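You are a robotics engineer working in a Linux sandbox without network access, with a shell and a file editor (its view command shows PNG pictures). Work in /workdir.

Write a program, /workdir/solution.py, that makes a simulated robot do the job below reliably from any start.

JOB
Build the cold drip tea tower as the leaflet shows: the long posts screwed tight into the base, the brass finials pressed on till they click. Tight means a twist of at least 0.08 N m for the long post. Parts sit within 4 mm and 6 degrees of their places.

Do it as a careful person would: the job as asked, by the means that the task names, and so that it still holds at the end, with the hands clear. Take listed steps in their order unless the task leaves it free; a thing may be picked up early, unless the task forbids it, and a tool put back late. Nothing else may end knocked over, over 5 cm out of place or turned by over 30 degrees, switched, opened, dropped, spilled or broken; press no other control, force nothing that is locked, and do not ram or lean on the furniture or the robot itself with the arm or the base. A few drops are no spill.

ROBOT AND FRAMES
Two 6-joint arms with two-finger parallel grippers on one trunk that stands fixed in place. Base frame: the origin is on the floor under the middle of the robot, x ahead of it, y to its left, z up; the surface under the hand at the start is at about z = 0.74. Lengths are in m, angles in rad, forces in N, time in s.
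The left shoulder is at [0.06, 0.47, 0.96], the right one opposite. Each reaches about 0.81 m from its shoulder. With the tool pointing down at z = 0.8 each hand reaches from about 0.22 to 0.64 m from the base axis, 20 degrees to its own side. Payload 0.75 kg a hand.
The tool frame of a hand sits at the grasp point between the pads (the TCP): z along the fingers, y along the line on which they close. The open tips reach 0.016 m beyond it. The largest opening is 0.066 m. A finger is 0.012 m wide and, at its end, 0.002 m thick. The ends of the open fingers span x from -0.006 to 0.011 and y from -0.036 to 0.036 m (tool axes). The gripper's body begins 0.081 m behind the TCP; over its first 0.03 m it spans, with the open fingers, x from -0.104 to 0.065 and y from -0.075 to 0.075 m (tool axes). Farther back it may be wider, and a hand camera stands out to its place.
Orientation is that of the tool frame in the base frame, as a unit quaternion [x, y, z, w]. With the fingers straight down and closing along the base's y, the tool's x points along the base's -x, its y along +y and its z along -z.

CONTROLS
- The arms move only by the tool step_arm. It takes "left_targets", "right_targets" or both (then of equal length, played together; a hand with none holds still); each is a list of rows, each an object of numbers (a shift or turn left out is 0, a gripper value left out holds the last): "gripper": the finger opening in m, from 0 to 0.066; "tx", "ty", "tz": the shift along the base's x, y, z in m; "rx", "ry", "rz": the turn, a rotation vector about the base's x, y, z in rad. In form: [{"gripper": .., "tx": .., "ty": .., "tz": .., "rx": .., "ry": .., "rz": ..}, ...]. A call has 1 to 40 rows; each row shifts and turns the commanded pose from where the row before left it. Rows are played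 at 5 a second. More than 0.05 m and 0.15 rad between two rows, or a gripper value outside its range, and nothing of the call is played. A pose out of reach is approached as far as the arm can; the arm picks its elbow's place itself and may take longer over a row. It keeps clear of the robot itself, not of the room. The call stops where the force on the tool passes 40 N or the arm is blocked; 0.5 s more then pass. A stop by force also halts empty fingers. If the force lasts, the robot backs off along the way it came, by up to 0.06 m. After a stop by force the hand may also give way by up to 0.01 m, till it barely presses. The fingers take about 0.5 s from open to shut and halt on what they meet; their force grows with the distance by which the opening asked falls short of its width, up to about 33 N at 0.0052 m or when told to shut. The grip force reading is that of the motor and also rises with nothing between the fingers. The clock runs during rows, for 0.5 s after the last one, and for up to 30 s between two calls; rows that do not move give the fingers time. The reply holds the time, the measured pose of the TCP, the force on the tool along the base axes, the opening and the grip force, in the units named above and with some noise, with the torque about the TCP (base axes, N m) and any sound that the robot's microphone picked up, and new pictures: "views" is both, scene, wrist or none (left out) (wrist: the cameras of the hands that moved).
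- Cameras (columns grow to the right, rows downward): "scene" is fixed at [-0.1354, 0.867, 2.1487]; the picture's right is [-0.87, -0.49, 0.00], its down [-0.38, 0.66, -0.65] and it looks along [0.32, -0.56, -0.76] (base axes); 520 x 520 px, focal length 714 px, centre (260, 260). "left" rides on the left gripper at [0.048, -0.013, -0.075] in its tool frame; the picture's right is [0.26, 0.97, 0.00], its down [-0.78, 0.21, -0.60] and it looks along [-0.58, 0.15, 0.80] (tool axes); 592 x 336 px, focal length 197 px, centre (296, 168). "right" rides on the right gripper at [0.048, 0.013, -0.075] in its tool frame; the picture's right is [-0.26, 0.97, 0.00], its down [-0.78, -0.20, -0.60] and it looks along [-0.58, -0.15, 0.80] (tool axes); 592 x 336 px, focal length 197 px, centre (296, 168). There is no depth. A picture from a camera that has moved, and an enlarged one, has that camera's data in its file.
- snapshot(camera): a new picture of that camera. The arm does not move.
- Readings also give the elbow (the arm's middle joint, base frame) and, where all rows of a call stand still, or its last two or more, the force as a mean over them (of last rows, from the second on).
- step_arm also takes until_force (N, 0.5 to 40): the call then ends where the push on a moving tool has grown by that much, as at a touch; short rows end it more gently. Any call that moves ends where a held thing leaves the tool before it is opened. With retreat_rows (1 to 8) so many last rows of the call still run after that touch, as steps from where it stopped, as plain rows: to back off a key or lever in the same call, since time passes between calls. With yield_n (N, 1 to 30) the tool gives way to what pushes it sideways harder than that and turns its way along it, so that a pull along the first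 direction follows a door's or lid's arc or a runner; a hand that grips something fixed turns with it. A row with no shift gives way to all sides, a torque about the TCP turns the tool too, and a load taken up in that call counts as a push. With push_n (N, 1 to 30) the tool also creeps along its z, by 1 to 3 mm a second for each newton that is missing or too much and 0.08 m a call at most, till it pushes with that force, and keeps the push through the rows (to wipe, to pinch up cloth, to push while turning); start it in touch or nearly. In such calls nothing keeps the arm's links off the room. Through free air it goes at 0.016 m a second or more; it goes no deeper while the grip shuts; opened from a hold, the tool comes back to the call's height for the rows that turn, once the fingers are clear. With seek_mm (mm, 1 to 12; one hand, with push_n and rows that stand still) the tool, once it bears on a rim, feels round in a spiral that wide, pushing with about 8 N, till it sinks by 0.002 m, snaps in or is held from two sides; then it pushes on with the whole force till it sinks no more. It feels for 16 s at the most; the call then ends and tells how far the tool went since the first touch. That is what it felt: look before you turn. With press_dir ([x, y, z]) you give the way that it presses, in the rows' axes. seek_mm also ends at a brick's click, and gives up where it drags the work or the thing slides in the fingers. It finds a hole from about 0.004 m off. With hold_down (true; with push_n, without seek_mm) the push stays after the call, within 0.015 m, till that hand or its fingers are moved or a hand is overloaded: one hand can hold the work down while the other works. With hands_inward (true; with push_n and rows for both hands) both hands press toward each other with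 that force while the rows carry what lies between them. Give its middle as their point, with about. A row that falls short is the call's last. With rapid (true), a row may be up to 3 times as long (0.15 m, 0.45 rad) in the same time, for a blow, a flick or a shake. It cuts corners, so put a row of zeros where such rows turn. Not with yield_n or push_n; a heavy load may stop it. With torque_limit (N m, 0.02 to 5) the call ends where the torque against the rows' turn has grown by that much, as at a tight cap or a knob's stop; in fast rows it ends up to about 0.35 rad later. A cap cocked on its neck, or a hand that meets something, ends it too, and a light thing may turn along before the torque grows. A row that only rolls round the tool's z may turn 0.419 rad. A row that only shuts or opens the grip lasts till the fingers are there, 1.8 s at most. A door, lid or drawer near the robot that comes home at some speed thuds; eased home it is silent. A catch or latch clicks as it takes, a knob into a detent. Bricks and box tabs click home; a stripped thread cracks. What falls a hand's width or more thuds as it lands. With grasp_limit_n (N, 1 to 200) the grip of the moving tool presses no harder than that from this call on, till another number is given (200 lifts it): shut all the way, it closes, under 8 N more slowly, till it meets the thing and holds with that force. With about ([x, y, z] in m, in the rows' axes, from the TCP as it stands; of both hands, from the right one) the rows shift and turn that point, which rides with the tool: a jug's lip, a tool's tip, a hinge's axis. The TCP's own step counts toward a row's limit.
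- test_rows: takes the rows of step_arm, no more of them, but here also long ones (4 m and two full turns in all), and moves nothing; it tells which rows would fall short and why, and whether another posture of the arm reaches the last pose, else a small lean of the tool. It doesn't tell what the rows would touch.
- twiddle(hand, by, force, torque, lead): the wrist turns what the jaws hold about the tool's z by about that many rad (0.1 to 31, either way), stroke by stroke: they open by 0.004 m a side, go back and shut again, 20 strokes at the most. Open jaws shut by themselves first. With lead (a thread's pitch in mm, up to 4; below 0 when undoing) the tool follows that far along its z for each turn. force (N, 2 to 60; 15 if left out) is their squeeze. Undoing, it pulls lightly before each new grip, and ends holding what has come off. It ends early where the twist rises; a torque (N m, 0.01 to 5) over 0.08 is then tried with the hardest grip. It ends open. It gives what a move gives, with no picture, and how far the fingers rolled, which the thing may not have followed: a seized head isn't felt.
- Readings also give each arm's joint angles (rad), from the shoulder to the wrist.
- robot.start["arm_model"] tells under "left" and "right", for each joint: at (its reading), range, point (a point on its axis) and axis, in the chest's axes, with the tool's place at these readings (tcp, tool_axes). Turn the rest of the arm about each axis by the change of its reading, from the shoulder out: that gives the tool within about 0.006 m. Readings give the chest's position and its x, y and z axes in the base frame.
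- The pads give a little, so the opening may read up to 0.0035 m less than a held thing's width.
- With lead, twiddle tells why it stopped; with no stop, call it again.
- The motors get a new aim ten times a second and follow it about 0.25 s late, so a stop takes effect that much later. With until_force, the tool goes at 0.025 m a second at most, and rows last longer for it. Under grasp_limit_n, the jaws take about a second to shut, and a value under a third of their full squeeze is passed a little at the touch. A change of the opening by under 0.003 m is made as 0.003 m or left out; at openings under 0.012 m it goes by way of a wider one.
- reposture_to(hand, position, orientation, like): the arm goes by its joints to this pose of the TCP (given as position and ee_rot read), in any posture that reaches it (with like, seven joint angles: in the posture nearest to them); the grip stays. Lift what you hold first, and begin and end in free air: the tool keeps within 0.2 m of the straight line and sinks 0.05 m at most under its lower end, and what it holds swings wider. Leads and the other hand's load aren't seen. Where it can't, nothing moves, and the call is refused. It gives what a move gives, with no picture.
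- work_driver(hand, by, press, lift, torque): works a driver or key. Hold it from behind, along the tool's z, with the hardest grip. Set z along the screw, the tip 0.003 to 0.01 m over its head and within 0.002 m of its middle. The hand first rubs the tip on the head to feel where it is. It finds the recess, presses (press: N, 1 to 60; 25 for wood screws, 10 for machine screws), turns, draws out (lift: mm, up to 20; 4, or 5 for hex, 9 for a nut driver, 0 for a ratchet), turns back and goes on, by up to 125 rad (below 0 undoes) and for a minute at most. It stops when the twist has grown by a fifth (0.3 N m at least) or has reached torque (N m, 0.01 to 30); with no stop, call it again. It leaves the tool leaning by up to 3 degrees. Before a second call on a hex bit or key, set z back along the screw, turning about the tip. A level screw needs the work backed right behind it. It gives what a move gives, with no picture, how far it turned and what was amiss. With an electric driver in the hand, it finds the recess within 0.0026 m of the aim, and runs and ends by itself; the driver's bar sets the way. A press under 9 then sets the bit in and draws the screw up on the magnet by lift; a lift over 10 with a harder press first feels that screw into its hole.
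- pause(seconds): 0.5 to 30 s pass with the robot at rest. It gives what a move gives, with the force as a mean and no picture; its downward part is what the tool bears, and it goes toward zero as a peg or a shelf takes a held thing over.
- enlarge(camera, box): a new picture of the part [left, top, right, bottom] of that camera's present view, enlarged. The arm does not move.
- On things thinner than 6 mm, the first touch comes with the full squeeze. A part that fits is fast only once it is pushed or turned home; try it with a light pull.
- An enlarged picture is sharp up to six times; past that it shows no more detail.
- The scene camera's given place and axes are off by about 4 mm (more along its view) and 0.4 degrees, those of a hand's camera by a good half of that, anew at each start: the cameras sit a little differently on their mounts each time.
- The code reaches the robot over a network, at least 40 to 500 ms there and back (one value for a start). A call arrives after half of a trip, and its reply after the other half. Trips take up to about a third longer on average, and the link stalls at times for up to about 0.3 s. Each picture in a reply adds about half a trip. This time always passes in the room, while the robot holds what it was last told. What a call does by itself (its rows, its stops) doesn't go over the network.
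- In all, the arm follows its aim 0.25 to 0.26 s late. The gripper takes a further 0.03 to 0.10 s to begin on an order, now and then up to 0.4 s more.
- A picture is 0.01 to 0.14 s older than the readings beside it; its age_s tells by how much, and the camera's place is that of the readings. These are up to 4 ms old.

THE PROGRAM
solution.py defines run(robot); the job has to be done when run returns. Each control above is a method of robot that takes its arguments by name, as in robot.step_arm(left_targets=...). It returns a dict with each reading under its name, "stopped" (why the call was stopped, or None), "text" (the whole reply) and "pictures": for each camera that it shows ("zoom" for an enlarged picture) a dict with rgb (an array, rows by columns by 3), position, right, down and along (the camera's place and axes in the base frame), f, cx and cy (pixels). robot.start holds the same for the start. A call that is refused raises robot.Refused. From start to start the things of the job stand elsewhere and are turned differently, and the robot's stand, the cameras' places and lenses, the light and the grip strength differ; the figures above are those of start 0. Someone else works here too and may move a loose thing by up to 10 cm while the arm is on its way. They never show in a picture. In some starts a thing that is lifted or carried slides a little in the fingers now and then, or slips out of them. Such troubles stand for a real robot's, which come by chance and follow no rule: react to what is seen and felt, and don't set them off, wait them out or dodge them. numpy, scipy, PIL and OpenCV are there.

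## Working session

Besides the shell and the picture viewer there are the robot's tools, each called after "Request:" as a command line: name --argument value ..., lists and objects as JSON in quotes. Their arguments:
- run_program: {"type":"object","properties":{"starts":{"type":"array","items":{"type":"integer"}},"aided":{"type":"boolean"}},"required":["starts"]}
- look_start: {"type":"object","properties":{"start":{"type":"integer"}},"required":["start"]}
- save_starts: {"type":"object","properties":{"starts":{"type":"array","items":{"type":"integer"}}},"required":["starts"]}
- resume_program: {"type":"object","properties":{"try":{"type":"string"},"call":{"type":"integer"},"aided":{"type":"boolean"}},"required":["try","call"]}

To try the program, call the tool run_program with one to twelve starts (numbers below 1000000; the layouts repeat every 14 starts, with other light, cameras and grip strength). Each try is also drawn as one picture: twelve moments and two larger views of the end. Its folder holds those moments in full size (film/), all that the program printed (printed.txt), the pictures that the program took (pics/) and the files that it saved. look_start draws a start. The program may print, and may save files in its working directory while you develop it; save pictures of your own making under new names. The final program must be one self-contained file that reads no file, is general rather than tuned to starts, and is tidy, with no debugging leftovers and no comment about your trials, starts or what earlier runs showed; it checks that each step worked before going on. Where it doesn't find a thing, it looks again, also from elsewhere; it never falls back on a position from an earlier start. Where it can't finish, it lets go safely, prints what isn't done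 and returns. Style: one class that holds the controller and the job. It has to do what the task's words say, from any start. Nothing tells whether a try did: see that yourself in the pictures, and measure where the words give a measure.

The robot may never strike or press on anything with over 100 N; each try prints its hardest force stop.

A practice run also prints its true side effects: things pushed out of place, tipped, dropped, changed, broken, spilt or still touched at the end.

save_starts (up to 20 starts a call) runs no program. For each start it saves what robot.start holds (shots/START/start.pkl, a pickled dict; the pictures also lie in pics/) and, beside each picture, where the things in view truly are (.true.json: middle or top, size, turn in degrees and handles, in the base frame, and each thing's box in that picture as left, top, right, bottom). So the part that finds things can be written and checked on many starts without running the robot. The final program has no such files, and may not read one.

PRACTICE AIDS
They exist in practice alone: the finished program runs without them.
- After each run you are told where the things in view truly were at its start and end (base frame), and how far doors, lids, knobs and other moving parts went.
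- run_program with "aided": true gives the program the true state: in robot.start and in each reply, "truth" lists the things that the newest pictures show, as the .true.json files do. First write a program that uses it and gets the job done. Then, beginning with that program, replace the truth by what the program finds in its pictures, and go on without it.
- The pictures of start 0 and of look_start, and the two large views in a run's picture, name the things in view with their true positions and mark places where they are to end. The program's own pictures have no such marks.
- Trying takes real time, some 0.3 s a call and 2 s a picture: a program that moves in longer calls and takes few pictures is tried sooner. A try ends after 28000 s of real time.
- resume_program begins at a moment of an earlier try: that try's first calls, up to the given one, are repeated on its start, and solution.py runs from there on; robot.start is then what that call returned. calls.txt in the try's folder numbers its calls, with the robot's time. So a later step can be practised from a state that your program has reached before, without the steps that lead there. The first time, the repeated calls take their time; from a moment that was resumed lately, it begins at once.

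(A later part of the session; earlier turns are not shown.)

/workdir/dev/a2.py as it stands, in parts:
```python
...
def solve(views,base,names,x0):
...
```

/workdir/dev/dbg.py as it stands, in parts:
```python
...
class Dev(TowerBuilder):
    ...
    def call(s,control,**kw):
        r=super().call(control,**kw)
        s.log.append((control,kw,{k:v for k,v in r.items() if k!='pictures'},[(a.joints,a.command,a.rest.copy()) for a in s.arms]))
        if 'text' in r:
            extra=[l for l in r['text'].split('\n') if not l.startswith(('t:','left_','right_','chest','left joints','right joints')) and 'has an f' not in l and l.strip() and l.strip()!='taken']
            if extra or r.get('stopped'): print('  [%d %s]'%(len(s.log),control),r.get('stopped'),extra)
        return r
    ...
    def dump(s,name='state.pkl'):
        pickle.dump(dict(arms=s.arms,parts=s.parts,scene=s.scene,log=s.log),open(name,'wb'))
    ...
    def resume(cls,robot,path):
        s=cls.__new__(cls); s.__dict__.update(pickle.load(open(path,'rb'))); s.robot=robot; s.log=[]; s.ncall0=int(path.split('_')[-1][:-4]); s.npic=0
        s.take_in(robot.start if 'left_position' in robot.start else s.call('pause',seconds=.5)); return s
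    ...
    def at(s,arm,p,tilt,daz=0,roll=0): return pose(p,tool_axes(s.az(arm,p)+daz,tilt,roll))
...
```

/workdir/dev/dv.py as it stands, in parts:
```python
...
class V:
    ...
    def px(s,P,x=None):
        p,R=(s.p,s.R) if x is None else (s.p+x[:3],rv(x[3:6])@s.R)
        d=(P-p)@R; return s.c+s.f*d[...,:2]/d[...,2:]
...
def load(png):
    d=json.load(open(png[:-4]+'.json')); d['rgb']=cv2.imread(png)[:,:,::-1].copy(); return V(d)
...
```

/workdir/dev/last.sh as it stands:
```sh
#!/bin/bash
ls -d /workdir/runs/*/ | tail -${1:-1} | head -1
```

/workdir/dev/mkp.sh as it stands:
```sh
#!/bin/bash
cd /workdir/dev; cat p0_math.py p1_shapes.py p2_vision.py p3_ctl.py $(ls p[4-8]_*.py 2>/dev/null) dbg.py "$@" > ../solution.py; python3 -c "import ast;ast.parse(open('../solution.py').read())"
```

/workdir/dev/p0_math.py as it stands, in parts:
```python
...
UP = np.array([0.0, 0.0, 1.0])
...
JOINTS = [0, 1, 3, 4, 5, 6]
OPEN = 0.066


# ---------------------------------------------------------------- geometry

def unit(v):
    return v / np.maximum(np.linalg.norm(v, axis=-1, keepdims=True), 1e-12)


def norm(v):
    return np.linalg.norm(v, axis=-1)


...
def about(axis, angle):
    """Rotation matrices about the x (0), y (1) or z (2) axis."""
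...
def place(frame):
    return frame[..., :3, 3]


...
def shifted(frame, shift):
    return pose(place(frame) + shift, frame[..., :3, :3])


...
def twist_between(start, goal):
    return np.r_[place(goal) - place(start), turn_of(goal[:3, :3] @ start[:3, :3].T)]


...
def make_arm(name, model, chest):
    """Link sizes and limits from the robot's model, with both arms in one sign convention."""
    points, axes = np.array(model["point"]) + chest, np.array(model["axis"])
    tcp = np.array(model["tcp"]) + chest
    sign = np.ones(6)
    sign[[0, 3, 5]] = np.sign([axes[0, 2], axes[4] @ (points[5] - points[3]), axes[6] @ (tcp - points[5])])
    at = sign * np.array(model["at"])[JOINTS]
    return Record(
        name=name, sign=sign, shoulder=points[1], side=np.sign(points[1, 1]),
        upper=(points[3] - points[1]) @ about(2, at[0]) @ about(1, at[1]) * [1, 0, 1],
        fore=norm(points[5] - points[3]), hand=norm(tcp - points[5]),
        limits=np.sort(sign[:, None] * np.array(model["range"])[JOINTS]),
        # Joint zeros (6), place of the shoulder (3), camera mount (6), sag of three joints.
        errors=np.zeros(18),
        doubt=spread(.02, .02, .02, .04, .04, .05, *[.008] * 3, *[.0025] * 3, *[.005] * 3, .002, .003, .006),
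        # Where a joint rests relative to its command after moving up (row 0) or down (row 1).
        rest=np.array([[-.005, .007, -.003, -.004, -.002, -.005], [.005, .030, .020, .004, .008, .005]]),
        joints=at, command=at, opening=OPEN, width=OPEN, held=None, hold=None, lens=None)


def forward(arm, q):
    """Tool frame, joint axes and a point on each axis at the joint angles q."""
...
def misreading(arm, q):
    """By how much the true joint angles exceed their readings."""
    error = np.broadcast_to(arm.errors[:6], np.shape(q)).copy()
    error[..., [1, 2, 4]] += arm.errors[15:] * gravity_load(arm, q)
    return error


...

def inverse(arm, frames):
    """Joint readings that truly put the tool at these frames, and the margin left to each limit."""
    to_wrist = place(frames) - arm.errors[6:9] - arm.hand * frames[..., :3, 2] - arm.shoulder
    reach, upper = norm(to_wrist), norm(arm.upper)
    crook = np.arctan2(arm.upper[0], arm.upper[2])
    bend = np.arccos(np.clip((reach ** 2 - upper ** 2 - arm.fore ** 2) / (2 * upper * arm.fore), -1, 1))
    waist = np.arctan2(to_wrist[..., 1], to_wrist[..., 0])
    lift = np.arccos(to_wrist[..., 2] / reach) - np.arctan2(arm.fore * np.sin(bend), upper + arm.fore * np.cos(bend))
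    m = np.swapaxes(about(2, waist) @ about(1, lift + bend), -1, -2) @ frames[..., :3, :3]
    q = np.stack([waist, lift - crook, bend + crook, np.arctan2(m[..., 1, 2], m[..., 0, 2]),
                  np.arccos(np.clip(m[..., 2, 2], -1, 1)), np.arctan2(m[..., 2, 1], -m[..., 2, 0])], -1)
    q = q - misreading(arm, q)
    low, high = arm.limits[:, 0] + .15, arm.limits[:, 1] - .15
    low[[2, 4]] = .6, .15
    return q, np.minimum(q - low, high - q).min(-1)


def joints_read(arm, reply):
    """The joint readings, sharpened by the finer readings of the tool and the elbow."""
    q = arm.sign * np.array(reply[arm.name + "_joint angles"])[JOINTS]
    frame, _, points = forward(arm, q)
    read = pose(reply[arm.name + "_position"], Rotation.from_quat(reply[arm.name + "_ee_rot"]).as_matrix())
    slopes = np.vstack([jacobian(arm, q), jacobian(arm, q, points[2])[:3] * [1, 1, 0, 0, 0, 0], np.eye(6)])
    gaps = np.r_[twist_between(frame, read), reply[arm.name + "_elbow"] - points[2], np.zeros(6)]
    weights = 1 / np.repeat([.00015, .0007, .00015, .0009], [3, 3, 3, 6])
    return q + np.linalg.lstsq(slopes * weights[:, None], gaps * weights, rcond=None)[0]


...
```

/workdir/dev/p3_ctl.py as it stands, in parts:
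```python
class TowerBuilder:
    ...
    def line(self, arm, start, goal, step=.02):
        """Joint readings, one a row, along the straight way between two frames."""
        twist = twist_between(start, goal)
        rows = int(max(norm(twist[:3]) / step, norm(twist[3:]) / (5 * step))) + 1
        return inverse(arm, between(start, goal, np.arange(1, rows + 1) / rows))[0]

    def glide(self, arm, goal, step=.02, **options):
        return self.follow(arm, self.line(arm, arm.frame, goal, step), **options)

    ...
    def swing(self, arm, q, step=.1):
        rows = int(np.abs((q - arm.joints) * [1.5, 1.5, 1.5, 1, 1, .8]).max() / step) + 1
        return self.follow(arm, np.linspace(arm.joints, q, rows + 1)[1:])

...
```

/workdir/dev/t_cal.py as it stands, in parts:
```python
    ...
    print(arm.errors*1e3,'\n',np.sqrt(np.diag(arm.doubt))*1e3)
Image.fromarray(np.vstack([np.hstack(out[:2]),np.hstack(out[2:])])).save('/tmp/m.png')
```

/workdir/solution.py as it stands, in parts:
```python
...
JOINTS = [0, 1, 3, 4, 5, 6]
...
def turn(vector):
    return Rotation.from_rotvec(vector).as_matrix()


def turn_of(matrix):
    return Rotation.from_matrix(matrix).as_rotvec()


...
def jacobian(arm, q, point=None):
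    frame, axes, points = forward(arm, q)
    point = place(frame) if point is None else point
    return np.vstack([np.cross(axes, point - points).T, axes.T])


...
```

```bash
cd /workdir/dev; cat > e5.py <<'E'
def run(robot):
    b=Dev.resume(robot,'/workdir/runs/007_start6/ck_30.pkl'); arm=b.right
    def row(tag): print(tag,'t%.1f'%b.now['t'],'q',(arm.joints-q0)*1e3,'lag',(arm.joints-arm.command)*1e3,arm.force)
    def rp(q):
        frame = forward(arm, q)[0]
        r=b.call("reposture_to", hand=arm.name, position=place(frame).tolist(), orientation=Rotation.from_matrix(frame[:3, :3]).as_quat().tolist(), like=np.insert(arm.sign * q, 2, 0).tolist()); arm.command=q
    G=b.at(arm,np.array([.43,-.0,.95]),.6); rp(inverse(arm,G)[0]); q0=arm.joints; print(b.now['text'])
    row('start')
    k=np.array([.7,1.3,1.2,.7,.7,.7])*.003
    for sgn,n in ((1,12),(-1,15),(1,13)):
        for i in range(n):
            rp(arm.command+sgn*k); row('step%+d'%sgn)
    b.dump()
E
./mkp.sh e5.py
```

```text
(no output)
```

Request:
resume_program --try "007_start6" --call 30

```text
start 6: the program ran to its end; ended at 118 s after 41 calls; force stops 0; side effects: none; picture: runs/011_start6/film.png
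truly, at the start (base frame, m): ring shelf middle [0.52, 0.315, 0.767], turned -90.0 degrees; ring shelf middle [0.34, 0.215, 0.767], turned -90.0 degrees; short post middle [0.47, -0.14, 0.802], turned -90.0 degrees; short post middle [0.47, -0.21, 0.802], turned -90.0 degrees; short post middle [0.47, -0.28, 0.802], turned -90.0 degrees; tea flask middle [0.298, -0.155, 0.795], turned -57.0 degrees; leaf glass middle [0.479, -0.359, 0.786], turned 92.0 degrees; water globe middle [0.285, -0.414, 0.803], turned 63.0 degrees; globe lid middle [0.513, 0.175, 0.765], turned 132.0 degrees; long post middle [0.565, -0.14, 0.836], turned 90.0 degrees; brass finial middle [0.585, 0.163, 0.763], turned 53.0 degrees; long post middle [0.565, -0.21, 0.836], turned 90.0 degrees; brass finial middle [0.58, 0.115, 0.763], turned 90.0 degrees; long post middle [0.565, -0.28, 0.836], turned 90.0 degrees; brass finial middle [0.58, 0.055, 0.763], turned 90.0 degrees; wiper cage middle [0.47, -0.8, 0.775], turned -90.0 degrees
truly, at the end (base frame, m): ring shelf middle [0.52, 0.315, 0.767], turned -90.0 degrees; ring shelf middle [0.34, 0.215, 0.767], turned -90.0 degrees; short post middle [0.47, -0.14, 0.802], turned -90.0 degrees; short post middle [0.47, -0.21, 0.802], turned -90.0 degrees; short post middle [0.47, -0.28, 0.802], turned -90.0 degrees; tea flask middle [0.298, -0.155, 0.795], turned -57.0 degrees; leaf glass middle [0.479, -0.359, 0.786], turned 92.0 degrees; water globe middle [0.285, -0.414, 0.803], turned 63.0 degrees; globe lid middle [0.513, 0.175, 0.765], turned 132.0 degrees; long post middle [0.565, -0.14, 0.836], turned 90.0 degrees; brass finial middle [0.585, 0.163, 0.763], turned 53.0 degrees; long post middle [0.565, -0.21, 0.836], turned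 90.0 degrees; brass finial middle [0.58, 0.115, 0.763], turned 90.0 degrees; long post middle [0.565, -0.28, 0.836], turned 90.0 degrees; brass finial middle [0.58, 0.055, 0.763], turned 90.0 degrees; tower base middle [0.435, 0.01, 0.761], turned -90.0 degrees
9] lag [ 3.  23.4 15.4 -3.3  5.5  7.4] [-1.2 -2.1 -0.7]
step-1 t99.7 q [22.  47.3 21.4 14.5 15.9 18.4] lag [ 5.1 27.4 18.3 -0.6  5.2  7. ] [-0.8 -0.1 -0.4]
step-1 t100.5 q [20.5 47.1 16.9 15.9  9.3 10.7] lag [ 5.6 31.1 17.4  2.9  0.7  1.4] [ 0.3  0.2 -0.5]
step-1 t101.3 q [17.  46.7  8.5 17.9 15.6  2.9] lag [ 4.3 34.6 12.5  7.   9.1 -4.3] [-0.5 -0.6 -0.2]
step-1 t102.1 q [15.6 46.5  7.4 15.3 15.5  3.7] lag [ 4.9 38.3 15.1  6.5 11.1 -1.5] [ 0.5  0.5 -0.9]
step-1 t102.9 q [14.3 40.4  6.3 10.1  7.2  0.7] lag [ 5.7 36.1 17.6  3.4  4.9 -2.3] [ 0.3  0.7 -0.5]
step-1 t103.8 q [12.3 37.5 -0.6  3.6  9.9  3.6] lag [ 5.8 37.1 14.2 -1.   9.7  2.7] [ 0.1 -0.7 -1.3]
step-1 t104.6 q [11.4 32.  -4.4  0.3  1.5 -0.6] lag [ 7.1 35.5 14.  -2.2  3.4  0.6] [ 1.1  1.  -0.5]
step-1 t105.4 q [ 9.7 30.1 -4.3 -0.   1.2 -1.5] lag [ 7.5 37.5 17.8 -0.4  5.2  1.8] [ 0.7  0.9 -1.9]
step-1 t106.2 q [ 5.4 26.2 -7.   0.  -1.6 -0.8] lag [ 5.2 37.5 18.7  1.7  4.5  4.6] [-0.3  1.3 -1.7]
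step-1 t107.0 q [  4.1  22.  -11.6  -2.9  -4.   -5.3] lag [ 6.1 37.2 17.6  0.9  4.3  2.2] [ 0.5  0.1 -0.6]
step-1 t107.8 q [  1.6  19.9 -23.1  -3.5   3.1  -7.3] lag [ 5.7 39.   9.7  2.4 13.4  2.3] [ 0.1  1.8 -0.6]
step+1 t108.6 q [  1.1  18.1 -23.3  -3.9  -4.7  -8.6] lag [ 3.1 33.3  5.9 -0.2  3.5 -1.1] [ 1.4  2.7 -0.3]
step+1 t109.4 q [  0.9  17.8 -23.3   2.2  -4.2  -9.9] lag [ 0.8 29.1  2.4  3.9  1.9 -4.5] [ 1.4  1.5 -0.2]
step+1 t110.2 q [  1.   17.8 -19.9   5.1  -3.1 -10.3] lag [-1.2 25.2  2.2  4.7  0.9 -7. ] [ 2.2  2.6 -0.1]
step+1 t111.0 q [  1.6  16.7 -14.4   4.6   4.1 -10.2] lag [-2.7 20.2  4.1  2.1  6.  -9. ] [ 0.6 -0.4 -0.4]
step+1 t111.8 q [ 1.5 16.7 -8.3  4.4  4.9 -6.4] lag [-4.9 16.3  6.6 -0.3  4.7 -7.3] [-0.3 -0.5  0.6]
step+1 t112.7 q [ 2.7 16.8 -7.9  3.1  3.1  1.9] lag [-5.9 12.5  3.4 -3.6  0.8 -1.1] [1.2 0.8 0.1]
step+1 t113.5 q [ 4.7 17.6 -3.4  7.1  5.8  5.5] lag [-5.9  9.4  4.3 -1.8  1.5  0.4] [-1.  -0.7  1.2]
step+1 t114.3 q [ 7.  19.5 -0.5  7.2  4.8  5.7] lag [-5.7  7.4  3.6 -3.7 -1.7 -1.5] [0.1 0.1 0.6]
step+1 t115.1 q [ 7.8 26.1  2.9 10.9 12.4  8.4] lag [-7.  10.1  3.3 -2.1  3.8 -0.9] [-0.3 -0.1  0.7]
step+1 t115.9 q [11.4 26.7 11.6 21.4  9.7  6.2] lag [-5.5  6.8  8.4  6.3 -1.  -5.2] [-0.6 -0.2  0.7]
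step+1 t116.7 q [12.  32.  11.9 21.   9.6 10.7] lag [-7.   8.2  5.1  3.8 -3.1 -2.8] [0.1 0.1 1. ]
step+1 t117.5 q [14.  35.8 12.8 21.3 17.4 11.4] lag [-7.2  8.1  2.5  2.   2.5 -4.2] [0.2 0.6 1.3]
step+1 t118.3 q [18.7 37.8 18.4 17.4 16.6 20.6] lag [-4.5  6.2  4.5 -4.1 -0.4  2.9] [0.4 0.1 1.6]
```

```bash
cd /workdir; head -46 $(dev/last.sh)/printed.txt
```

```text
t: 86.0
left_position: [0.2526, 0.509, 1.1343]
left_ee_rot: [-0.098, 0.974, 0.019, 0.201]
left_contact_force: [0.2, 0.6, -0.2]
left_torque: [-0.01, -0.02, -0.01]
left_width: 0.0659
left_finger_force: 0.0
left_joint angles: [-0.201, -0.766, 0.0, 1.997, 0.002, 1.506, -0.002]
left_elbow: [-0.1019, 0.4372, 1.2169]
right_position: [0.4299, -0.0087, 0.9355]
right_ee_rot: [-0.425, 0.862, 0.121, 0.246]
right_contact_force: [-2.5, -3.5, -0.3]
right_torque: [-0.03, -0.02, -0.02]
right_width: 0.0659
right_finger_force: 0.1
right_joint angles: [0.89, 0.511, 0.0, 1.354, 0.021, 0.721, -0.04]
right_elbow: [0.185, -0.315, 1.1921]
chest position: [-0.0, 0.0001, 0.9598]
chest axes: [[1.0, 0.0, 0.0], [0.0, 1.0, 0.0], [0.0, 0.0, 1.0]]
start t86.0 q [0. 0. 0. 0. 0. 0.] lag [-2.2  7.4 22.1 -0.4  4.   3.3] [-2.5 -3.5 -0.3]
step+1 t86.8 q [-0.2  4.7 -1.   7.  -4.4 -5.8] lag [-4.5  8.2 17.4  4.5 -2.5 -4.6] [-2.1 -1.9  0.8]
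step+1 t87.6 q [-0.1  7.3 -0.2  7.9 -0.5 -2.3] lag [-6.5  6.9 14.6  3.3 -0.7 -3.2] [-1.1 -2.   0.3]
step+1 t88.4 q [ 1.8 12.5 -0.3  6.8  6.6  1.9] lag [-6.7  8.2 10.9  0.1  4.4 -1.1] [-1.5 -1.5 -0.5]
step+1 t89.2 q [ 4.3 15.6 -0.9  8.1  4.3  1.8] lag [-6.3  7.4  6.8 -0.7 -0.1 -3.3] [0.8 0.3 1.1]
step+1 t90.0 q [ 8.3 20.4  1.3  3.5  6.9 11.3] lag [-4.5  8.3  5.4 -7.4  0.5  4.1] [-0.8 -0.3  0.3]
step+1 t90.8 q [ 8.5 23.2  3.9 17.1  9.6  3.6] lag [-6.3  7.2  4.4  4.   1.  -5.7] [-0.1  0.3  0.8]
step+1 t91.6 q [11.  26.2  9.7 16.   7.1  8.9] lag [-6.   6.3  6.6  0.9 -3.6 -2.5] [0.8 0.4 0.7]
step+1 t92.4 q [15.3 31.8 11.1 12.6 15.6 18.6] lag [-3.7  8.   4.3 -4.7  2.8  5.1] [ 0.4 -0.4  0.6]
step+1 t93.2 q [15.5 35.5 14.6 12.7 14.2 18. ] lag [-5.6  7.8  4.3 -6.6 -0.6  2.4] [0.5 0.2 1.3]
step+1 t94.1 q [16.8 40.8 16.6 23.6 24.  14.9] lag [-6.4  9.2  2.7  2.2  7.  -2.8] [ 0.  -0.6  0.8]
step+1 t94.9 q [20.6 44.8 17.1 21.7 23.8 22.8] lag [-4.7  9.3 -0.5 -1.9  4.7  3. ] [ 0.   0.8 -0.1]
step+1 t95.7 q [20.9 45.  27.4 22.4 20.6 22.9] lag [-6.5  5.6  6.3 -3.2 -0.6  1. ] [0.5 0.2 0.9]
step-1 t96.5 q [21.4 46.6 27.1 26.4 26.9 18.9] lag [-3.9 11.1  9.6  2.9  7.8 -0.9] [-1.4 -1.7  0.5]
step-1 t97.3 q [21.9 47.  26.3 19.  23.5 20.8] lag [-1.4 15.4 12.4 -2.5  6.6  3.1] [-0.7 -2.5 -0.4]
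step-1 t98.1 q [21.9 46.6 25.1 15.8 18.  20.1] lag [ 0.7 18.9 14.8 -3.5  3.2  4.5] [-0.4 -0.8 -0.5]
step-1 t98.9 q [22.  47.2 22.1 13.9 18.3 20.9] lag [ 3.  23.4 15.4 -3.3  5.5  7.4] [-1.2 -2.1 -0.7]
step-1 t99.7 q [22.  47.3 21.4 14.5 15.9 18.4] lag [ 5.1 27.4 18.3 -0.6  5.2  7. ] [-0.8 -0.1 -0.4]
step-1 t100.5 q [20.5 47.1 16.9 15.9  9.3 10.7] lag [ 5.6 31.1 17.4  2.9  0.7  1.4] [ 0.3  0.2 -0.5]
step-1 t101.3 q [17.  46.7  8.5 17.9 15.6  2.9] lag [ 4.3 34.6 12.5  7.   9.1 -4.3] [-0.5 -0.6 -0.2]
step-1 t102.1 q [15.6 46.5  7.4 15.3 15.5  3.7] lag [ 4.9 38.3 15.1  6.5 11.1 -1.5] [ 0.5  0.5 -0.9]
step-1 t102.9 q [14.3 40.4  6.3 10.1  7.2  0.7] lag [ 5.7 36.1 17.6  3.4  4.9 -2.3] [ 0.3  0.7 -0.5]
step-1 t103.8 q [12.3 37.5 -0.6  3.6  9.9  3.6] lag [ 5.8 37.1 14.2 -1.   9.7  2.7] [ 0.1 -0.7 -1.3]
step-1 t104.6 q [11.4 32.  -4.4  0.3  1.5 -0.6] lag [ 7.1 35.5 14.  -2.2  3.4  0.6] [ 1.1  1.  -0.5]
step-1 t105.4 q [ 9.7 30.1 -4.3 -0.   1.2 -1.5] lag [ 7.5 37.5 17.8 -0.4  5.2  1.8] [ 0.7  0.9 -1.9]
step-1 t106.2 q [ 5.4 26.2 -7.   0.  -1.6 -0.8] lag [ 5.2 37.5 18.7  1.7  4.5  4.6] [-0.3  1.3 -1.7]
step-1 t107.0 q [  4.1  22.  -11.6  -2.9  -4.   -5.3] lag [ 6.1 37.2 17.6  0.9  4.3  2.2] [ 0.5  0.1 -0.6]
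```

```bash
cd /workdir/dev; cat > /tmp/a.py <<'E'
import pickle,sys
sys.path.insert(0,'/workdir')
from solution import *
D=pickle.load(open('/workdir/runs/011_start6/state.pkl','rb')); arm=D['arms'][1]
np.set_printoptions(precision=2,suppress=True,linewidth=200)
L=D['log']; Q=[];C=[]
for c,kw,r,st in L:
    if c!='reposture_to': continue
    Q.append(st[1][0]); C.append(arm.sign*np.array(kw['like'])[JOINTS])
Q=np.array(Q);C=np.array(C); lag=Q-C
idx=np.r_[5:13,20:28,34:41]; grp=np.r_[[0]*8,[1]*8,[0]*7]
dev=lag[idx].copy()
for g in (0,1): dev[grp==g]-=dev[grp==g].mean(0)
print(dev*1e3)
Rs=forward(arm,C[idx])[0][:,:3,:3]
tw=np.array([jacobian(arm,c)@d for c,d in zip(C[idx],dev)]); print(tw.std(0)*1e3)
def test(name,f):
    e=np.array([turn_of(f(R)@R.T) for R in Rs]); 
    for g in (0,1): e[grp==g]-=e[grp==g].mean(0)
    print(name,e.std(0)*1e3,[round(np.corrcoef(e[:,k],tw[:,3+k])[0,1],2) for k in range(3)])
Ro=Rotation
for st in (.005,.01,.002,.001): test('quat%g'%st,lambda R:Ro.from_quat(np.round(Ro.from_matrix(R).as_quat()/st)*st).as_matrix())
for seq in ('xyz','XYZ','ZYZ','ZXZ'):
  for st in (.01,np.radians(.5),np.radians(1)): test(seq+'%.4f'%st,lambda R:Ro.from_euler(seq,np.round(Ro.from_matrix(R).as_euler(seq)/st)*st).as_matrix())
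test('rv',lambda R:turn(np.round(turn_of(R),2)))
test('mat',lambda R:Ro.from_matrix(np.round(R,2)).as_matrix())
E
python3 /tmp/a.py
```

```text
[[ 1.31  0.47  1.01 -6.33 -0.39  4.51]
 [-0.55 -0.64  0.01  5.13  0.13 -5.26]
 [-0.19 -1.51  2.24  1.96 -4.48 -2.  ]
 [ 2.09  0.11 -0.03 -3.57  2.    5.53]
 [ 0.19 -0.1  -0.03 -5.5  -1.5   2.82]
 [-0.66  1.35 -1.63  3.27  6.18 -2.32]
 [ 1.09  1.46 -4.82 -0.78  3.85  3.45]
 [-0.77 -2.24  1.91 -2.15 -1.43  1.42]
 [-1.07  1.   -0.53  5.07  4.07 -2.76]
 [-0.28 -1.15  2.    2.02 -2.16 -3.6 ]
 [-0.18 -0.21 -1.37 -2.43  2.65  1.39]
 [ 1.05 -1.79 -1.56 -3.59 -3.67 -0.68]
 [ 1.46  0.2   2.17 -1.83 -1.86  0.53]
 [-0.77  0.23  3.09  0.3  -2.59  3.29]
 [ 0.1  -0.06  2.05 -0.54 -2.8   0.87]
 [-0.3   1.77 -5.86  1.    6.37  0.97]
 [-0.16  1.5  -0.07 -0.67  0.61  0.84]
 [ 0.04 -0.49 -0.78 -2.67 -2.52 -1.06]
 [-1.26  2.27 -1.01 -1.    2.95 -0.41]
 [ 0.26 -1.07  4.1   7.41 -1.86 -4.73]
 [-1.23  0.36  0.79  4.84 -3.99 -2.33]
 [-1.39  0.21 -1.84  3.03  1.66 -3.77]
 [ 1.22 -1.68  0.14 -2.98 -1.21  3.33]]
[0.49 0.41 0.8  2.17 3.03 1.5 ]
quat0.005 [2.79 2.45 1.57] [np.float64(0.14), np.float64(0.15), np.float64(0.01)]
quat0.01 [3.75 5.42 3.05] [np.float64(0.01), np.float64(0.3), np.float64(-0.22)]
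quat0.002 [1.15 1.04 0.72] [np.float64(0.06), np.float64(-0.19), np.float64(0.09)]
quat0.001 [0.51 0.65 0.41] [np.float64(-0.26), np.float64(0.39), np.float64(-0.63)]
xyz0.0100 [1.73 1.84 2.74] [np.float64(-0.05), np.float64(-0.24), np.float64(0.23)]
xyz0.0087 [2.76 2.1  2.83] [np.float64(0.11), np.float64(-0.38), np.float64(0.1)]
xyz0.0175 [4.4  4.59 5.82] [np.float64(-0.17), np.float64(0.05), np.float64(0.07)]
XYZ0.0100 [2.63 3.18 2.28] [np.float64(0.17), np.float64(0.43), np.float64(0.03)]
XYZ0.0087 [2.41 2.31 2.2 ] [np.float64(0.04), np.float64(0.1), np.float64(0.0)]
XYZ0.0175 [5.49 5.53 4.26] [np.float64(0.09), np.float64(0.31), np.float64(0.08)]
ZYZ0.0100 [1.32 1.31 3.45] [np.float64(-0.13), np.float64(-0.16), np.float64(0.24)]
ZYZ0.0087 [1.95 1.83 3.93] [np.float64(0.09), np.float64(-0.2), np.float64(-0.01)]
ZYZ0.0175 [3.6  4.21 5.64] [np.float64(-0.22), np.float64(-0.09), np.float64(-0.01)]
ZXZ0.0100 [1.3  1.31 3.71] [np.float64(-0.06), np.float64(-0.12), np.float64(0.32)]
ZXZ0.0087 [1.95 1.83 3.93] [np.float64(0.09), np.float64(-0.2), np.float64(-0.01)]
ZXZ0.0175 [3.6  4.21 5.64] [np.float64(-0.22), np.float64(-0.09), np.float64(-0.01)]
rv [1.99 1.34 1.96] [np.float64(0.06), np.float64(-0.14), np.float64(-0.33)]
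mat [1.5  1.74 2.21] [np.float64(0.06), np.float64(-0.01), np.float64(0.08)]
```

```bash
cd /workdir/dev; cat > e5.py <<'E'
def run(robot):
    b=Dev.resume(robot,'/workdir/runs/007_start6/ck_30.pkl'); arm=b.right
    G=b.at(arm,np.array([.43,-.0,.95]),.6); b.swing(arm,inverse(arm,shifted(G,[0,0,.05]))[0]); b.glide(arm,G); q0=arm.joints
    C=forward(arm,arm.command)[0]; F0=forward(arm,arm.joints)[0]
    d=unit((place(C)-arm.shoulder)*[1,1,0]); A=np.array([d,np.cross(UP,d),UP]); nom=Record(**{**arm.__dict__,'errors':np.zeros(18)})
    for name,v,n in (('down',-UP*.0015,10),('out',d*.001,10),('left',A[1]*.0015,10),('up',UP*.003,12),('in',-d*.001,10)):
        for i in range(n):
            C=shifted(C,v); b.call('step_arm',right_targets=[dict(tx=v[0],ty=v[1],tz=v[2])]); arm.command=inverse(nom,C)[0]
            e=twist_between(F0,forward(arm,arm.joints)[0])*1e3; print(name,'lag',(arm.joints-arm.command)*1e3,A@e[:3],A@e[3:])
    b.dump()
E
./mkp.sh e5.py
```

```text
(no output)
```

Request:
resume_program --try "007_start6" --call 30

```text
start 6: the program ran to its end; ended at 132 s after 54 calls; force stops 0; side effects: none; picture: runs/012_start6/film.png
truly, at the start (base frame, m): ring shelf middle [0.52, 0.315, 0.767], turned -90.0 degrees; ring shelf middle [0.34, 0.215, 0.767], turned -90.0 degrees; short post middle [0.47, -0.14, 0.802], turned -90.0 degrees; short post middle [0.47, -0.21, 0.802], turned -90.0 degrees; short post middle [0.47, -0.28, 0.802], turned -90.0 degrees; tea flask middle [0.298, -0.155, 0.795], turned -57.0 degrees; leaf glass middle [0.479, -0.359, 0.786], turned 92.0 degrees; water globe middle [0.285, -0.414, 0.803], turned 63.0 degrees; globe lid middle [0.513, 0.175, 0.765], turned 132.0 degrees; long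 post middle [0.565, -0.14, 0.836], turned 90.0 degrees; brass finial middle [0.585, 0.163, 0.763], turned 53.0 degrees; long post middle [0.565, -0.21, 0.836], turned 90.0 degrees; brass finial middle [0.58, 0.115, 0.763], turned 90.0 degrees; long post middle [0.565, -0.28, 0.836], turned 90.0 degrees; brass finial middle [0.58, 0.055, 0.763], turned 90.0 degrees; wiper cage middle [0.47, -0.8, 0.775], turned -90.0 degrees
truly, at the end (base frame, m): ring shelf middle [0.52, 0.315, 0.767], turned -90.0 degrees; ring shelf middle [0.34, 0.215, 0.767], turned -90.0 degrees; short post middle [0.47, -0.14, 0.802], turned -90.0 degrees; short post middle [0.47, -0.21, 0.802], turned -90.0 degrees; short post middle [0.47, -0.28, 0.802], turned -90.0 degrees; tea flask middle [0.298, -0.155, 0.795], turned -57.0 degrees; leaf glass middle [0.479, -0.359, 0.786], turned 92.0 degrees; water globe middle [0.285, -0.414, 0.803], turned 63.0 degrees; globe lid middle [0.513, 0.175, 0.765], turned 132.0 degrees; long post middle [0.565, -0.14, 0.836], turned 90.0 degrees; brass finial middle [0.585, 0.163, 0.763], turned 53.0 degrees; long post middle [0.565, -0.21, 0.836], turned 90.0 degrees; brass finial middle [0.58, 0.115, 0.763], turned 90.0 degrees; long post middle [0.565, -0.28, 0.836], turned 90.0 degrees; brass finial middle [0.58, 0.055, 0.763], turned 90.0 degrees; tower base middle [0.435, 0.01, 0.761], turned -90.0 degrees
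0.9 11.4 -4.4]
left lag [ 1.  14.6 11.3  1.7  5.8 -2.3] [  7.4  -1.8 -22. ] [ 0.9 11.7 -6.7]
left lag [-1.4 15.5  9.7  0.9  6.7 -1.4] [  7.7  -1.8 -22. ] [ 0.5 11.9 -9.6]
left lag [-4.4 15.8  9.9  2.3  6.3 -3.5] [  7.7  -1.9 -22.2] [  0.7  12.  -11.2]
left lag [-4.8 15.4 10.8  0.7  5.5 -3.2] [  7.6  -0.9 -22.3] [ -0.9  11.8 -11.4]
left lag [-3.5 15.8  9.6 -0.3  6.2 -1.2] [  7.8   1.2 -22.1] [ -0.7  11.7 -11.6]
left lag [-4.1 15.7  9.   0.7  7.2 -2.5] [  7.8   2.5 -21.9] [ -0.6  12.  -11.4]
left lag [-4.5 15.7  8.5  1.7  9.3 -1.9] [  7.6   3.8 -22. ] [  0.5  13.6 -12.5]
left lag [-2.1 15.5  8.3 -0.2  9.7  1.2] [  7.5   6.5 -21.8] [  0.2  13.6 -12.2]
left lag [-2.1 16.2  7.4 -0.2  9.8  1.4] [  7.7   8.  -21.9] [  0.3  13.6 -12.4]
left lag [-2.5 15.9  8.   0.1 10.  -0.1] [  7.6   9.3 -21.9] [ -0.3  13.9 -11.7]
up lag [-2.4 18.7  9.4 -0.2  8.8  0.5] [  7.4   9.3 -21.1] [ -0.4  16.9 -12. ]
up lag [-1.8 21.5 11.7 -0.6  7.2 -0.1] [  7.1   9.6 -20.5] [ -1.2  20.4 -10.8]
up lag [-1.8 24.6 12.2 -0.2  5.6 -0.1] [  7.2   9.7 -19.4] [ -0.9  22.5 -10.9]
up lag [-1.7 27.5 12.  -0.5  6.1  0.5] [  7.2   9.7 -18.2] [ -1.   25.7 -11.2]
up lag [-1.8 29.4 12.6 -0.6  7.5  0.5] [  6.9   9.6 -16.7] [ -1.2  29.6 -11.3]
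up lag [-1.6 32.2 14.3 -0.   5.6  1. ] [  6.8   9.8 -15.9] [ -0.4  32.2 -11.7]
up lag [-1.2 34.2 14.7 -0.6  5.8  0.3] [  6.8  10.  -14.3] [ -1.5  34.8 -10.5]
up lag [-1.5 36.5  8.4 -0.1  7.4  1.1] [  8.1   9.9 -10.4] [ -0.4  32.4 -11.6]
up lag [-1.6 38.7 13.7 -0.4  4.4  0.1] [  7.5   9.8 -10.5] [ -1.3  36.9 -10.8]
up lag [-1.1 40.5 13.4 -0.6  5.3  0.9] [ 7.5 10.  -8.5] [ -1.3  39.2 -10.9]
up lag [-1.  37.3 20.1 -0.7  2.2  1. ] [ 6.6 10.  -6. ] [ -1.3  39.6 -10.9]
up lag [-1.2 38.9 17.  -0.8  3.7  0.9] [ 7.2 10.  -2.9] [ -1.4  39.7 -11. ]
in lag [-0.7 40.8  9.3 -1.4  6.8  0.8] [ 7.5 10.2 -1.2] [ -2.   36.9 -10.2]
in lag [-0.7 41.1  3.7 -0.6  9.5  1.6] [ 7.3 10.3  0.5] [ -0.7  34.5 -11.2]
in lag [-0.7 39.   0.  -0.4  7.9  1.1] [ 7.5 10.4  3.5] [ -0.6  27.  -10.8]
in lag [-0.8 41.7 -4.2 -0.3  8.9  0.9] [ 7.3 10.4  3.5] [ -0.5  26.6 -10.8]
in lag [-0.9 42.  -4.6 -0.5  8.7 -0.2] [ 6.4 10.3  3.6] [-1.4 26.1 -9.8]
in lag [-0.6 41.4 -6.3 -1.  11.3  0.1] [ 5.4 10.4  4.3] [-1.7 26.5 -9.7]
in lag [-0.9 42.  -8.5 -0.5 12.7 -0.3] [ 4.7 10.3  4.8] [-1.5 26.2 -9.8]
in lag [-0.5 40.8 -8.1 -0.6 13.1 -0.1] [ 3.5 10.5  5.3] [-1.4 25.8 -9.5]
in lag [-0.7 41.4 -8.  -0.5 12.2 -0.3] [ 2.6 10.4  5. ] [-1.4 25.7 -9.6]
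in lag [-0.8 41.2 -7.  -0.5 12.2 -0.4] [ 1.4 10.3  4.8] [-1.5 26.5 -9.6]
```

```bash
cd /workdir; head -32 $(dev/last.sh)/printed.txt
```

```text
down lag [ 6.7 12.8 -2.9  0.8 10.1 -3. ] [ 0.5  0.  -2.1] [-0.2  0.  -0. ]
down lag [ 6.6 11.8 -1.1  0.7  8.8 -2.9] [ 0.2 -0.  -3.6] [-0.3 -0.5 -0.1]
down lag [ 6.5 13.1 -2.5  0.7 10.6 -2.4] [ 0.2 -0.1 -5.5] [-0.   1.3 -0.7]
down lag [ 6.3 12.4 -4.3  0.5 12.  -2.3] [ 0.5 -0.2 -6. ] [-0.1  0.2 -0.8]
down lag [ 6.  13.4 -7.3  0.2 13.6 -2.8] [ 0.9 -0.4 -7.1] [-0.7 -0.3 -0.6]
down lag [ 5.8 12.2 -4.9  0.2 12.  -2.9] [ 0.6 -0.6 -8.7] [-0.7 -0.7 -0.8]
down lag [ 5.7 10.8 -1.7 -0.   8.8 -1.9] [  0.3  -0.7 -10.3] [-0.4 -2.  -1.8]
down lag [ 5.4 13.4 -4.   0.5 11.2 -1.5] [  0.4  -0.8 -12.7] [ 0.3  0.7 -2.4]
down lag [ 5.2 12.9 -5.6 -0.1 11.4 -1.4] [  0.8  -0.9 -13.2] [-0.2 -1.3 -2.6]
down lag [ 5.1 15.6 -9.2 -0.3 12.7 -1.3] [  1.4  -1.  -15.1] [-0.3 -0.8 -2.7]
out lag [ 5.  12.1 -2.3 -0.2  9.6 -1.5] [  1.3  -1.1 -15.4] [-0.3 -0.6 -2.7]
out lag [ 5.2 11.9  4.   0.1  7.1 -0.5] [  1.1  -0.9 -17.5] [ 0.5  3.1 -3.4]
out lag [ 5.1 11.9  9.6  0.4  5.3 -0.3] [  1.   -0.9 -19.6] [ 0.9  6.9 -3.8]
out lag [ 5.  12.7 14.7  0.   4.5  0.2] [  0.8  -1.1 -22. ] [ 0.8 12.  -4.3]
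out lag [ 4.5 13.4 11.5  0.5  7.3 -0.3] [  2.1  -1.3 -21.5] [ 1.  12.2 -4.5]
out lag [ 5.  13.5 14.  -0.2  5.9  0.1] [  2.7  -1.1 -22.4] [ 0.5 13.5 -4.1]
out lag [ 4.7 15.4  9.8  0.4  6.4 -0.2] [  4.6  -1.2 -21.9] [ 0.9 11.7 -4.3]
out lag [ 4.  13.4  9.9  0.9  7.9 -0.8] [  5.4  -1.5 -21. ] [ 1.1 11.3 -4.6]
out lag [ 4.5 13.4 11.5  0.6  6.1 -0.5] [  6.3  -1.2 -21.4] [ 1.  11.1 -4.3]
out lag [ 4.4 11.9 13.9  0.6  5.4 -0.6] [  6.9  -1.3 -21.4] [ 0.9 11.4 -4.4]
left lag [ 1.  14.6 11.3  1.7  5.8 -2.3] [  7.4  -1.8 -22. ] [ 0.9 11.7 -6.7]
left lag [-1.4 15.5  9.7  0.9  6.7 -1.4] [  7.7  -1.8 -22. ] [ 0.5 11.9 -9.6]
left lag [-4.4 15.8  9.9  2.3  6.3 -3.5] [  7.7  -1.9 -22.2] [  0.7  12.  -11.2]
left lag [-4.8 15.4 10.8  0.7  5.5 -3.2] [  7.6  -0.9 -22.3] [ -0.9  11.8 -11.4]
left lag [-3.5 15.8  9.6 -0.3  6.2 -1.2] [  7.8   1.2 -22.1] [ -0.7  11.7 -11.6]
left lag [-4.1 15.7  9.   0.7  7.2 -2.5] [  7.8   2.5 -21.9] [ -0.6  12.  -11.4]
left lag [-4.5 15.7  8.5  1.7  9.3 -1.9] [  7.6   3.8 -22. ] [  0.5  13.6 -12.5]
left lag [-2.1 15.5  8.3 -0.2  9.7  1.2] [  7.5   6.5 -21.8] [  0.2  13.6 -12.2]
left lag [-2.1 16.2  7.4 -0.2  9.8  1.4] [  7.7   8.  -21.9] [  0.3  13.6 -12.4]
left lag [-2.5 15.9  8.   0.1 10.  -0.1] [  7.6   9.3 -21.9] [ -0.3  13.9 -11.7]
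up lag [-2.4 18.7  9.4 -0.2  8.8  0.5] [  7.4   9.3 -21.1] [ -0.4  16.9 -12. ]
up lag [-1.8 21.5 11.7 -0.6  7.2 -0.1] [  7.1   9.6 -20.5] [ -1.2  20.4 -10.8]
```

```bash
cd /workdir/dev
cat > /tmp/a.py <<'E'
import sys; sys.path.insert(0,'/workdir/dev')
from dv import *
Bs={0:(.435,-.09),10:(.435,-.09),4:(.485,-.09),1:(.435,.01),6:(.435,.01),11:(.435,.01),13:(.435,.01),2:(.485,.01),3:(.485,.01),5:(.485,.06),7:(.485,.06),8:(.485,.06),9:(.485,.06),12:(.485,.06)}
ims=[]
for s in (0,2,4,5,6,9,11,13):
    v=load(f'/workdir/shots/{s}/pics/000_scene.png'); B=Bs[s]
    x=np.arange(.55,-.3,-.002); y=np.arange(.65,-.65,-.004)*1; y=np.arange(.6,-.6,-.002)
    P=np.zeros((len(x),len(y),3)); P[...,0]=x[:,None]+B[0]; P[...,1]=y[None]+B[1]; P[...,2]=.74
    im=v.at(v.px(P)).clip(0,255).astype(np.uint8).copy()
    for k in range(-3,6): cv2.line(im,(0,int((.55-k/10)/.002)),(600,int((.55-k/10)/.002)),(0,0,255) if k==0 else (120,120,255),1)
    for k in range(-5,6): cv2.line(im,(int((.6-k/10)/.002),0),(int((.6-k/10)/.002),12),(0,0,255),1)
    cv2.putText(im,str(s),(5,30),0,.8,(255,0,0),2); ims.append(im[:330])
M=np.vstack([np.hstack(ims[i:i+2]) for i in range(0,8,2)]); cv2.imwrite('/tmp/m.png',M[:,:,::-1])
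E
python3 /tmp/a.py
```

```text
(no output)
```

View /tmp/m.png

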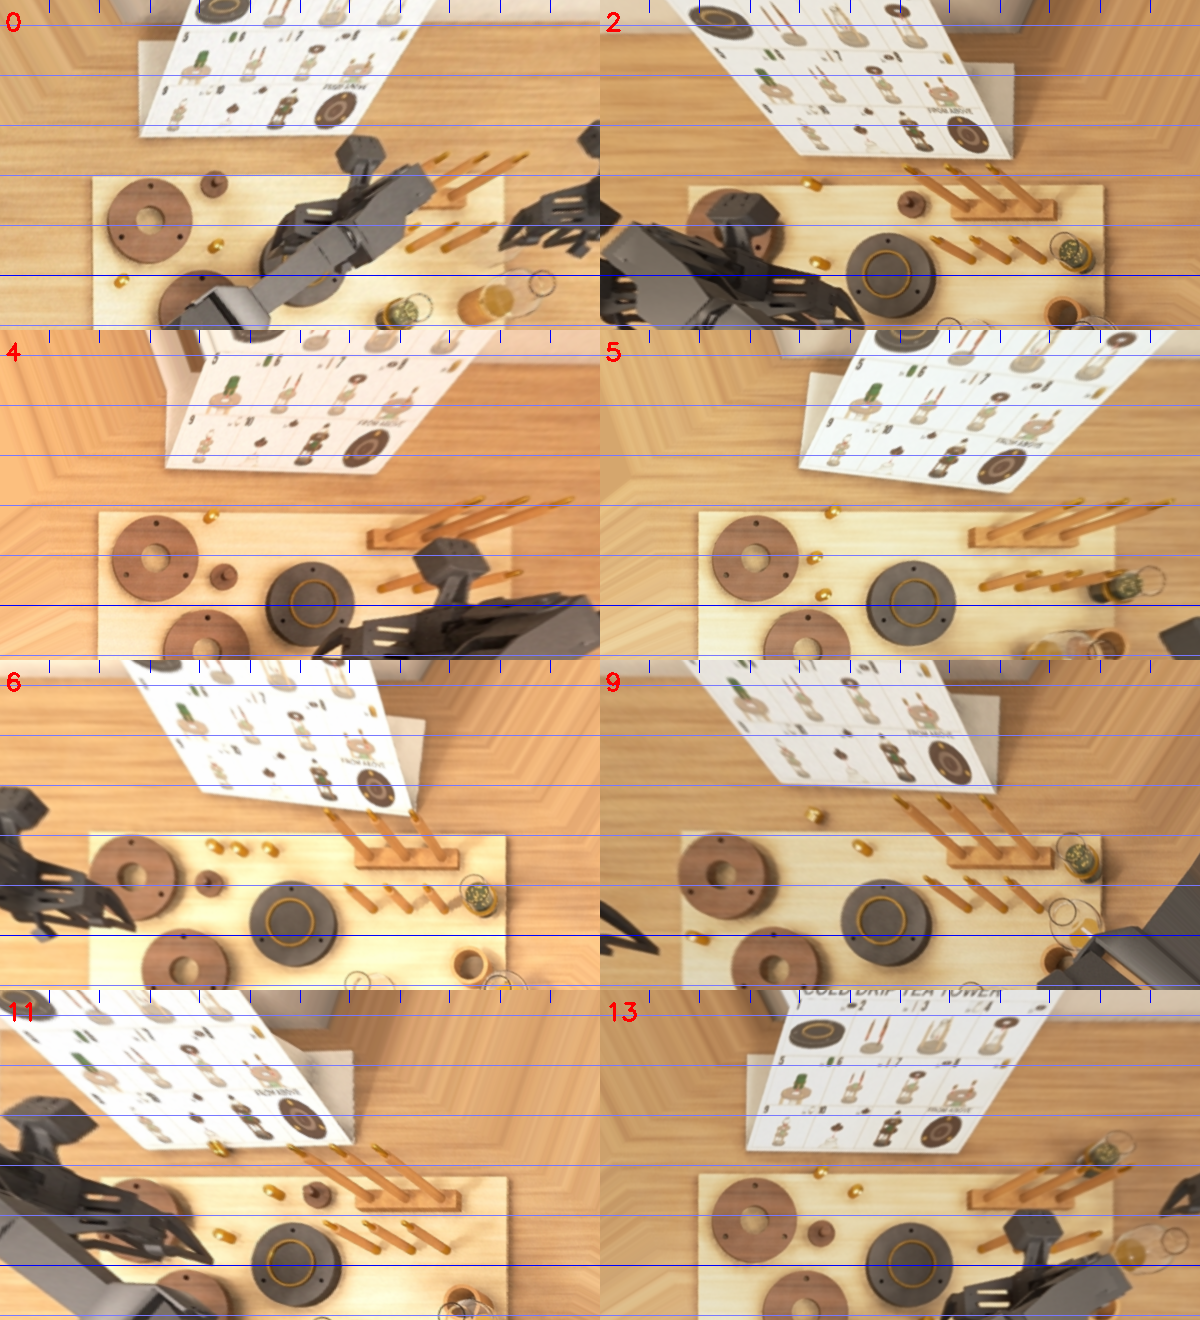

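```bash
cd /workdir/dev; python3 - <<'E'
s=open('p0_math.py').read()
s=s.replace('''        # Where a joint rests relative to its command after moving up (row 0) or down (row 1).
        rest=np.array([[-.005, .007, -.003, -.004, -.002, -.005], [.005, .030, .020, .004, .008, .005]]),
''','''        # A joint rests at its command plus its sag, short of that by the play in which friction holds it.
        sag=SAG.copy(), play=np.array([.005, .014, .007, .001, .003, .001]),
''')
s=s.replace('''OPEN = 0.066
''','''OPEN = 0.066
SAG = np.array([0, .022, .010, 0, .004, 0])
STIFFNESS = np.array([43, 265, 227, 10.4, 37, 10.4])
''')
old=s[s.index('def inverse(arm, frames):'):s.index('def joints_read')]
new='''def solve(arm, frames):
    """The joint angles for these tool frames, with the elbow up and the wrist bent down."""
    to_wrist = place(frames) - arm.hand * frames[..., :3, 2] - arm.shoulder
    reach, upper = norm(to_wrist), norm(arm.upper)
    crook = np.arctan2(arm.upper[0], arm.upper[2])
    bend = np.arccos(np.clip((reach ** 2 - upper ** 2 - arm.fore ** 2) / (2 * upper * arm.fore), -1, 1))
    waist = np.arctan2(to_wrist[..., 1], to_wrist[..., 0])
    lift = np.arccos(to_wrist[..., 2] / reach) - np.arctan2(arm.fore * np.sin(bend), upper + arm.fore * np.cos(bend))
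    m = np.swapaxes(about(2, waist) @ about(1, lift + bend), -1, -2) @ frames[..., :3, :3]
    return np.stack([waist, lift - crook, bend + crook, np.arctan2(m[..., 1, 2], m[..., 0, 2]),
                     np.arccos(np.clip(m[..., 2, 2], -1, 1)), np.arctan2(m[..., 2, 1], -m[..., 2, 0])], -1)


def inverse(arm, frames):
    """The joint readings that truly put the tool at these frames."""
    q = solve(arm, shifted(frames, -arm.errors[6:9]))
    return q - misreading(arm, q)


def margin(arm, q):
    """How far the joints keep from their limits, from full stretch and from the straight wrist."""
    low, high = arm.limits[:, 0] + .15, arm.limits[:, 1] - .15
    low[2:5], high[3] = (.62, -2.0, .2), 2.0
    return np.minimum(q - low, high - q).min(-1)


'''
s=s.replace(old,new)
open('p0_math.py','w').write(s)
E
python3 - <<'E'
import pickle,sys,numpy as np
sys.path.insert(0,'/workdir')
D=pickle.load(open('/workdir/runs/012_start6/state.pkl','rb')); a=D['arms'][1]
print(a.limits,a.upper,a.fore,a.hand,a.shoulder,a.sign,D['arms'][0].sign)
cr=np.arctan2(a.upper[0],a.upper[2]); u=np.linalg.norm(a.upper)
for q2 in (.5,.62,.7,.8,.9,1.): print(q2,np.sqrt(u*u+a.fore**2+2*u*a.fore*np.cos(q2-cr)))
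E
```

```text
[[-3.05433  3.05433]
 [-1.81514  1.22173]
 [ 0.03491  3.10669]
 [-3.05433  3.05433]
 [-1.8326   2.19911]
 [-3.05433  3.05433]] [ 0.05950032 -0.          0.29998715] 0.30005377851311915 0.19967045349775714 [ 0.06   -0.4699  0.9598] [1. 1. 1. 1. 1. 1.] [-1.  1.  1. -1.  1. -1.]
0.5 0.5988905687919556
0.62 0.592308824038295
0.7 0.5867350704033114
0.8 0.578449225498718
0.9 0.56871771714037
1.0 0.5575648773160061
```

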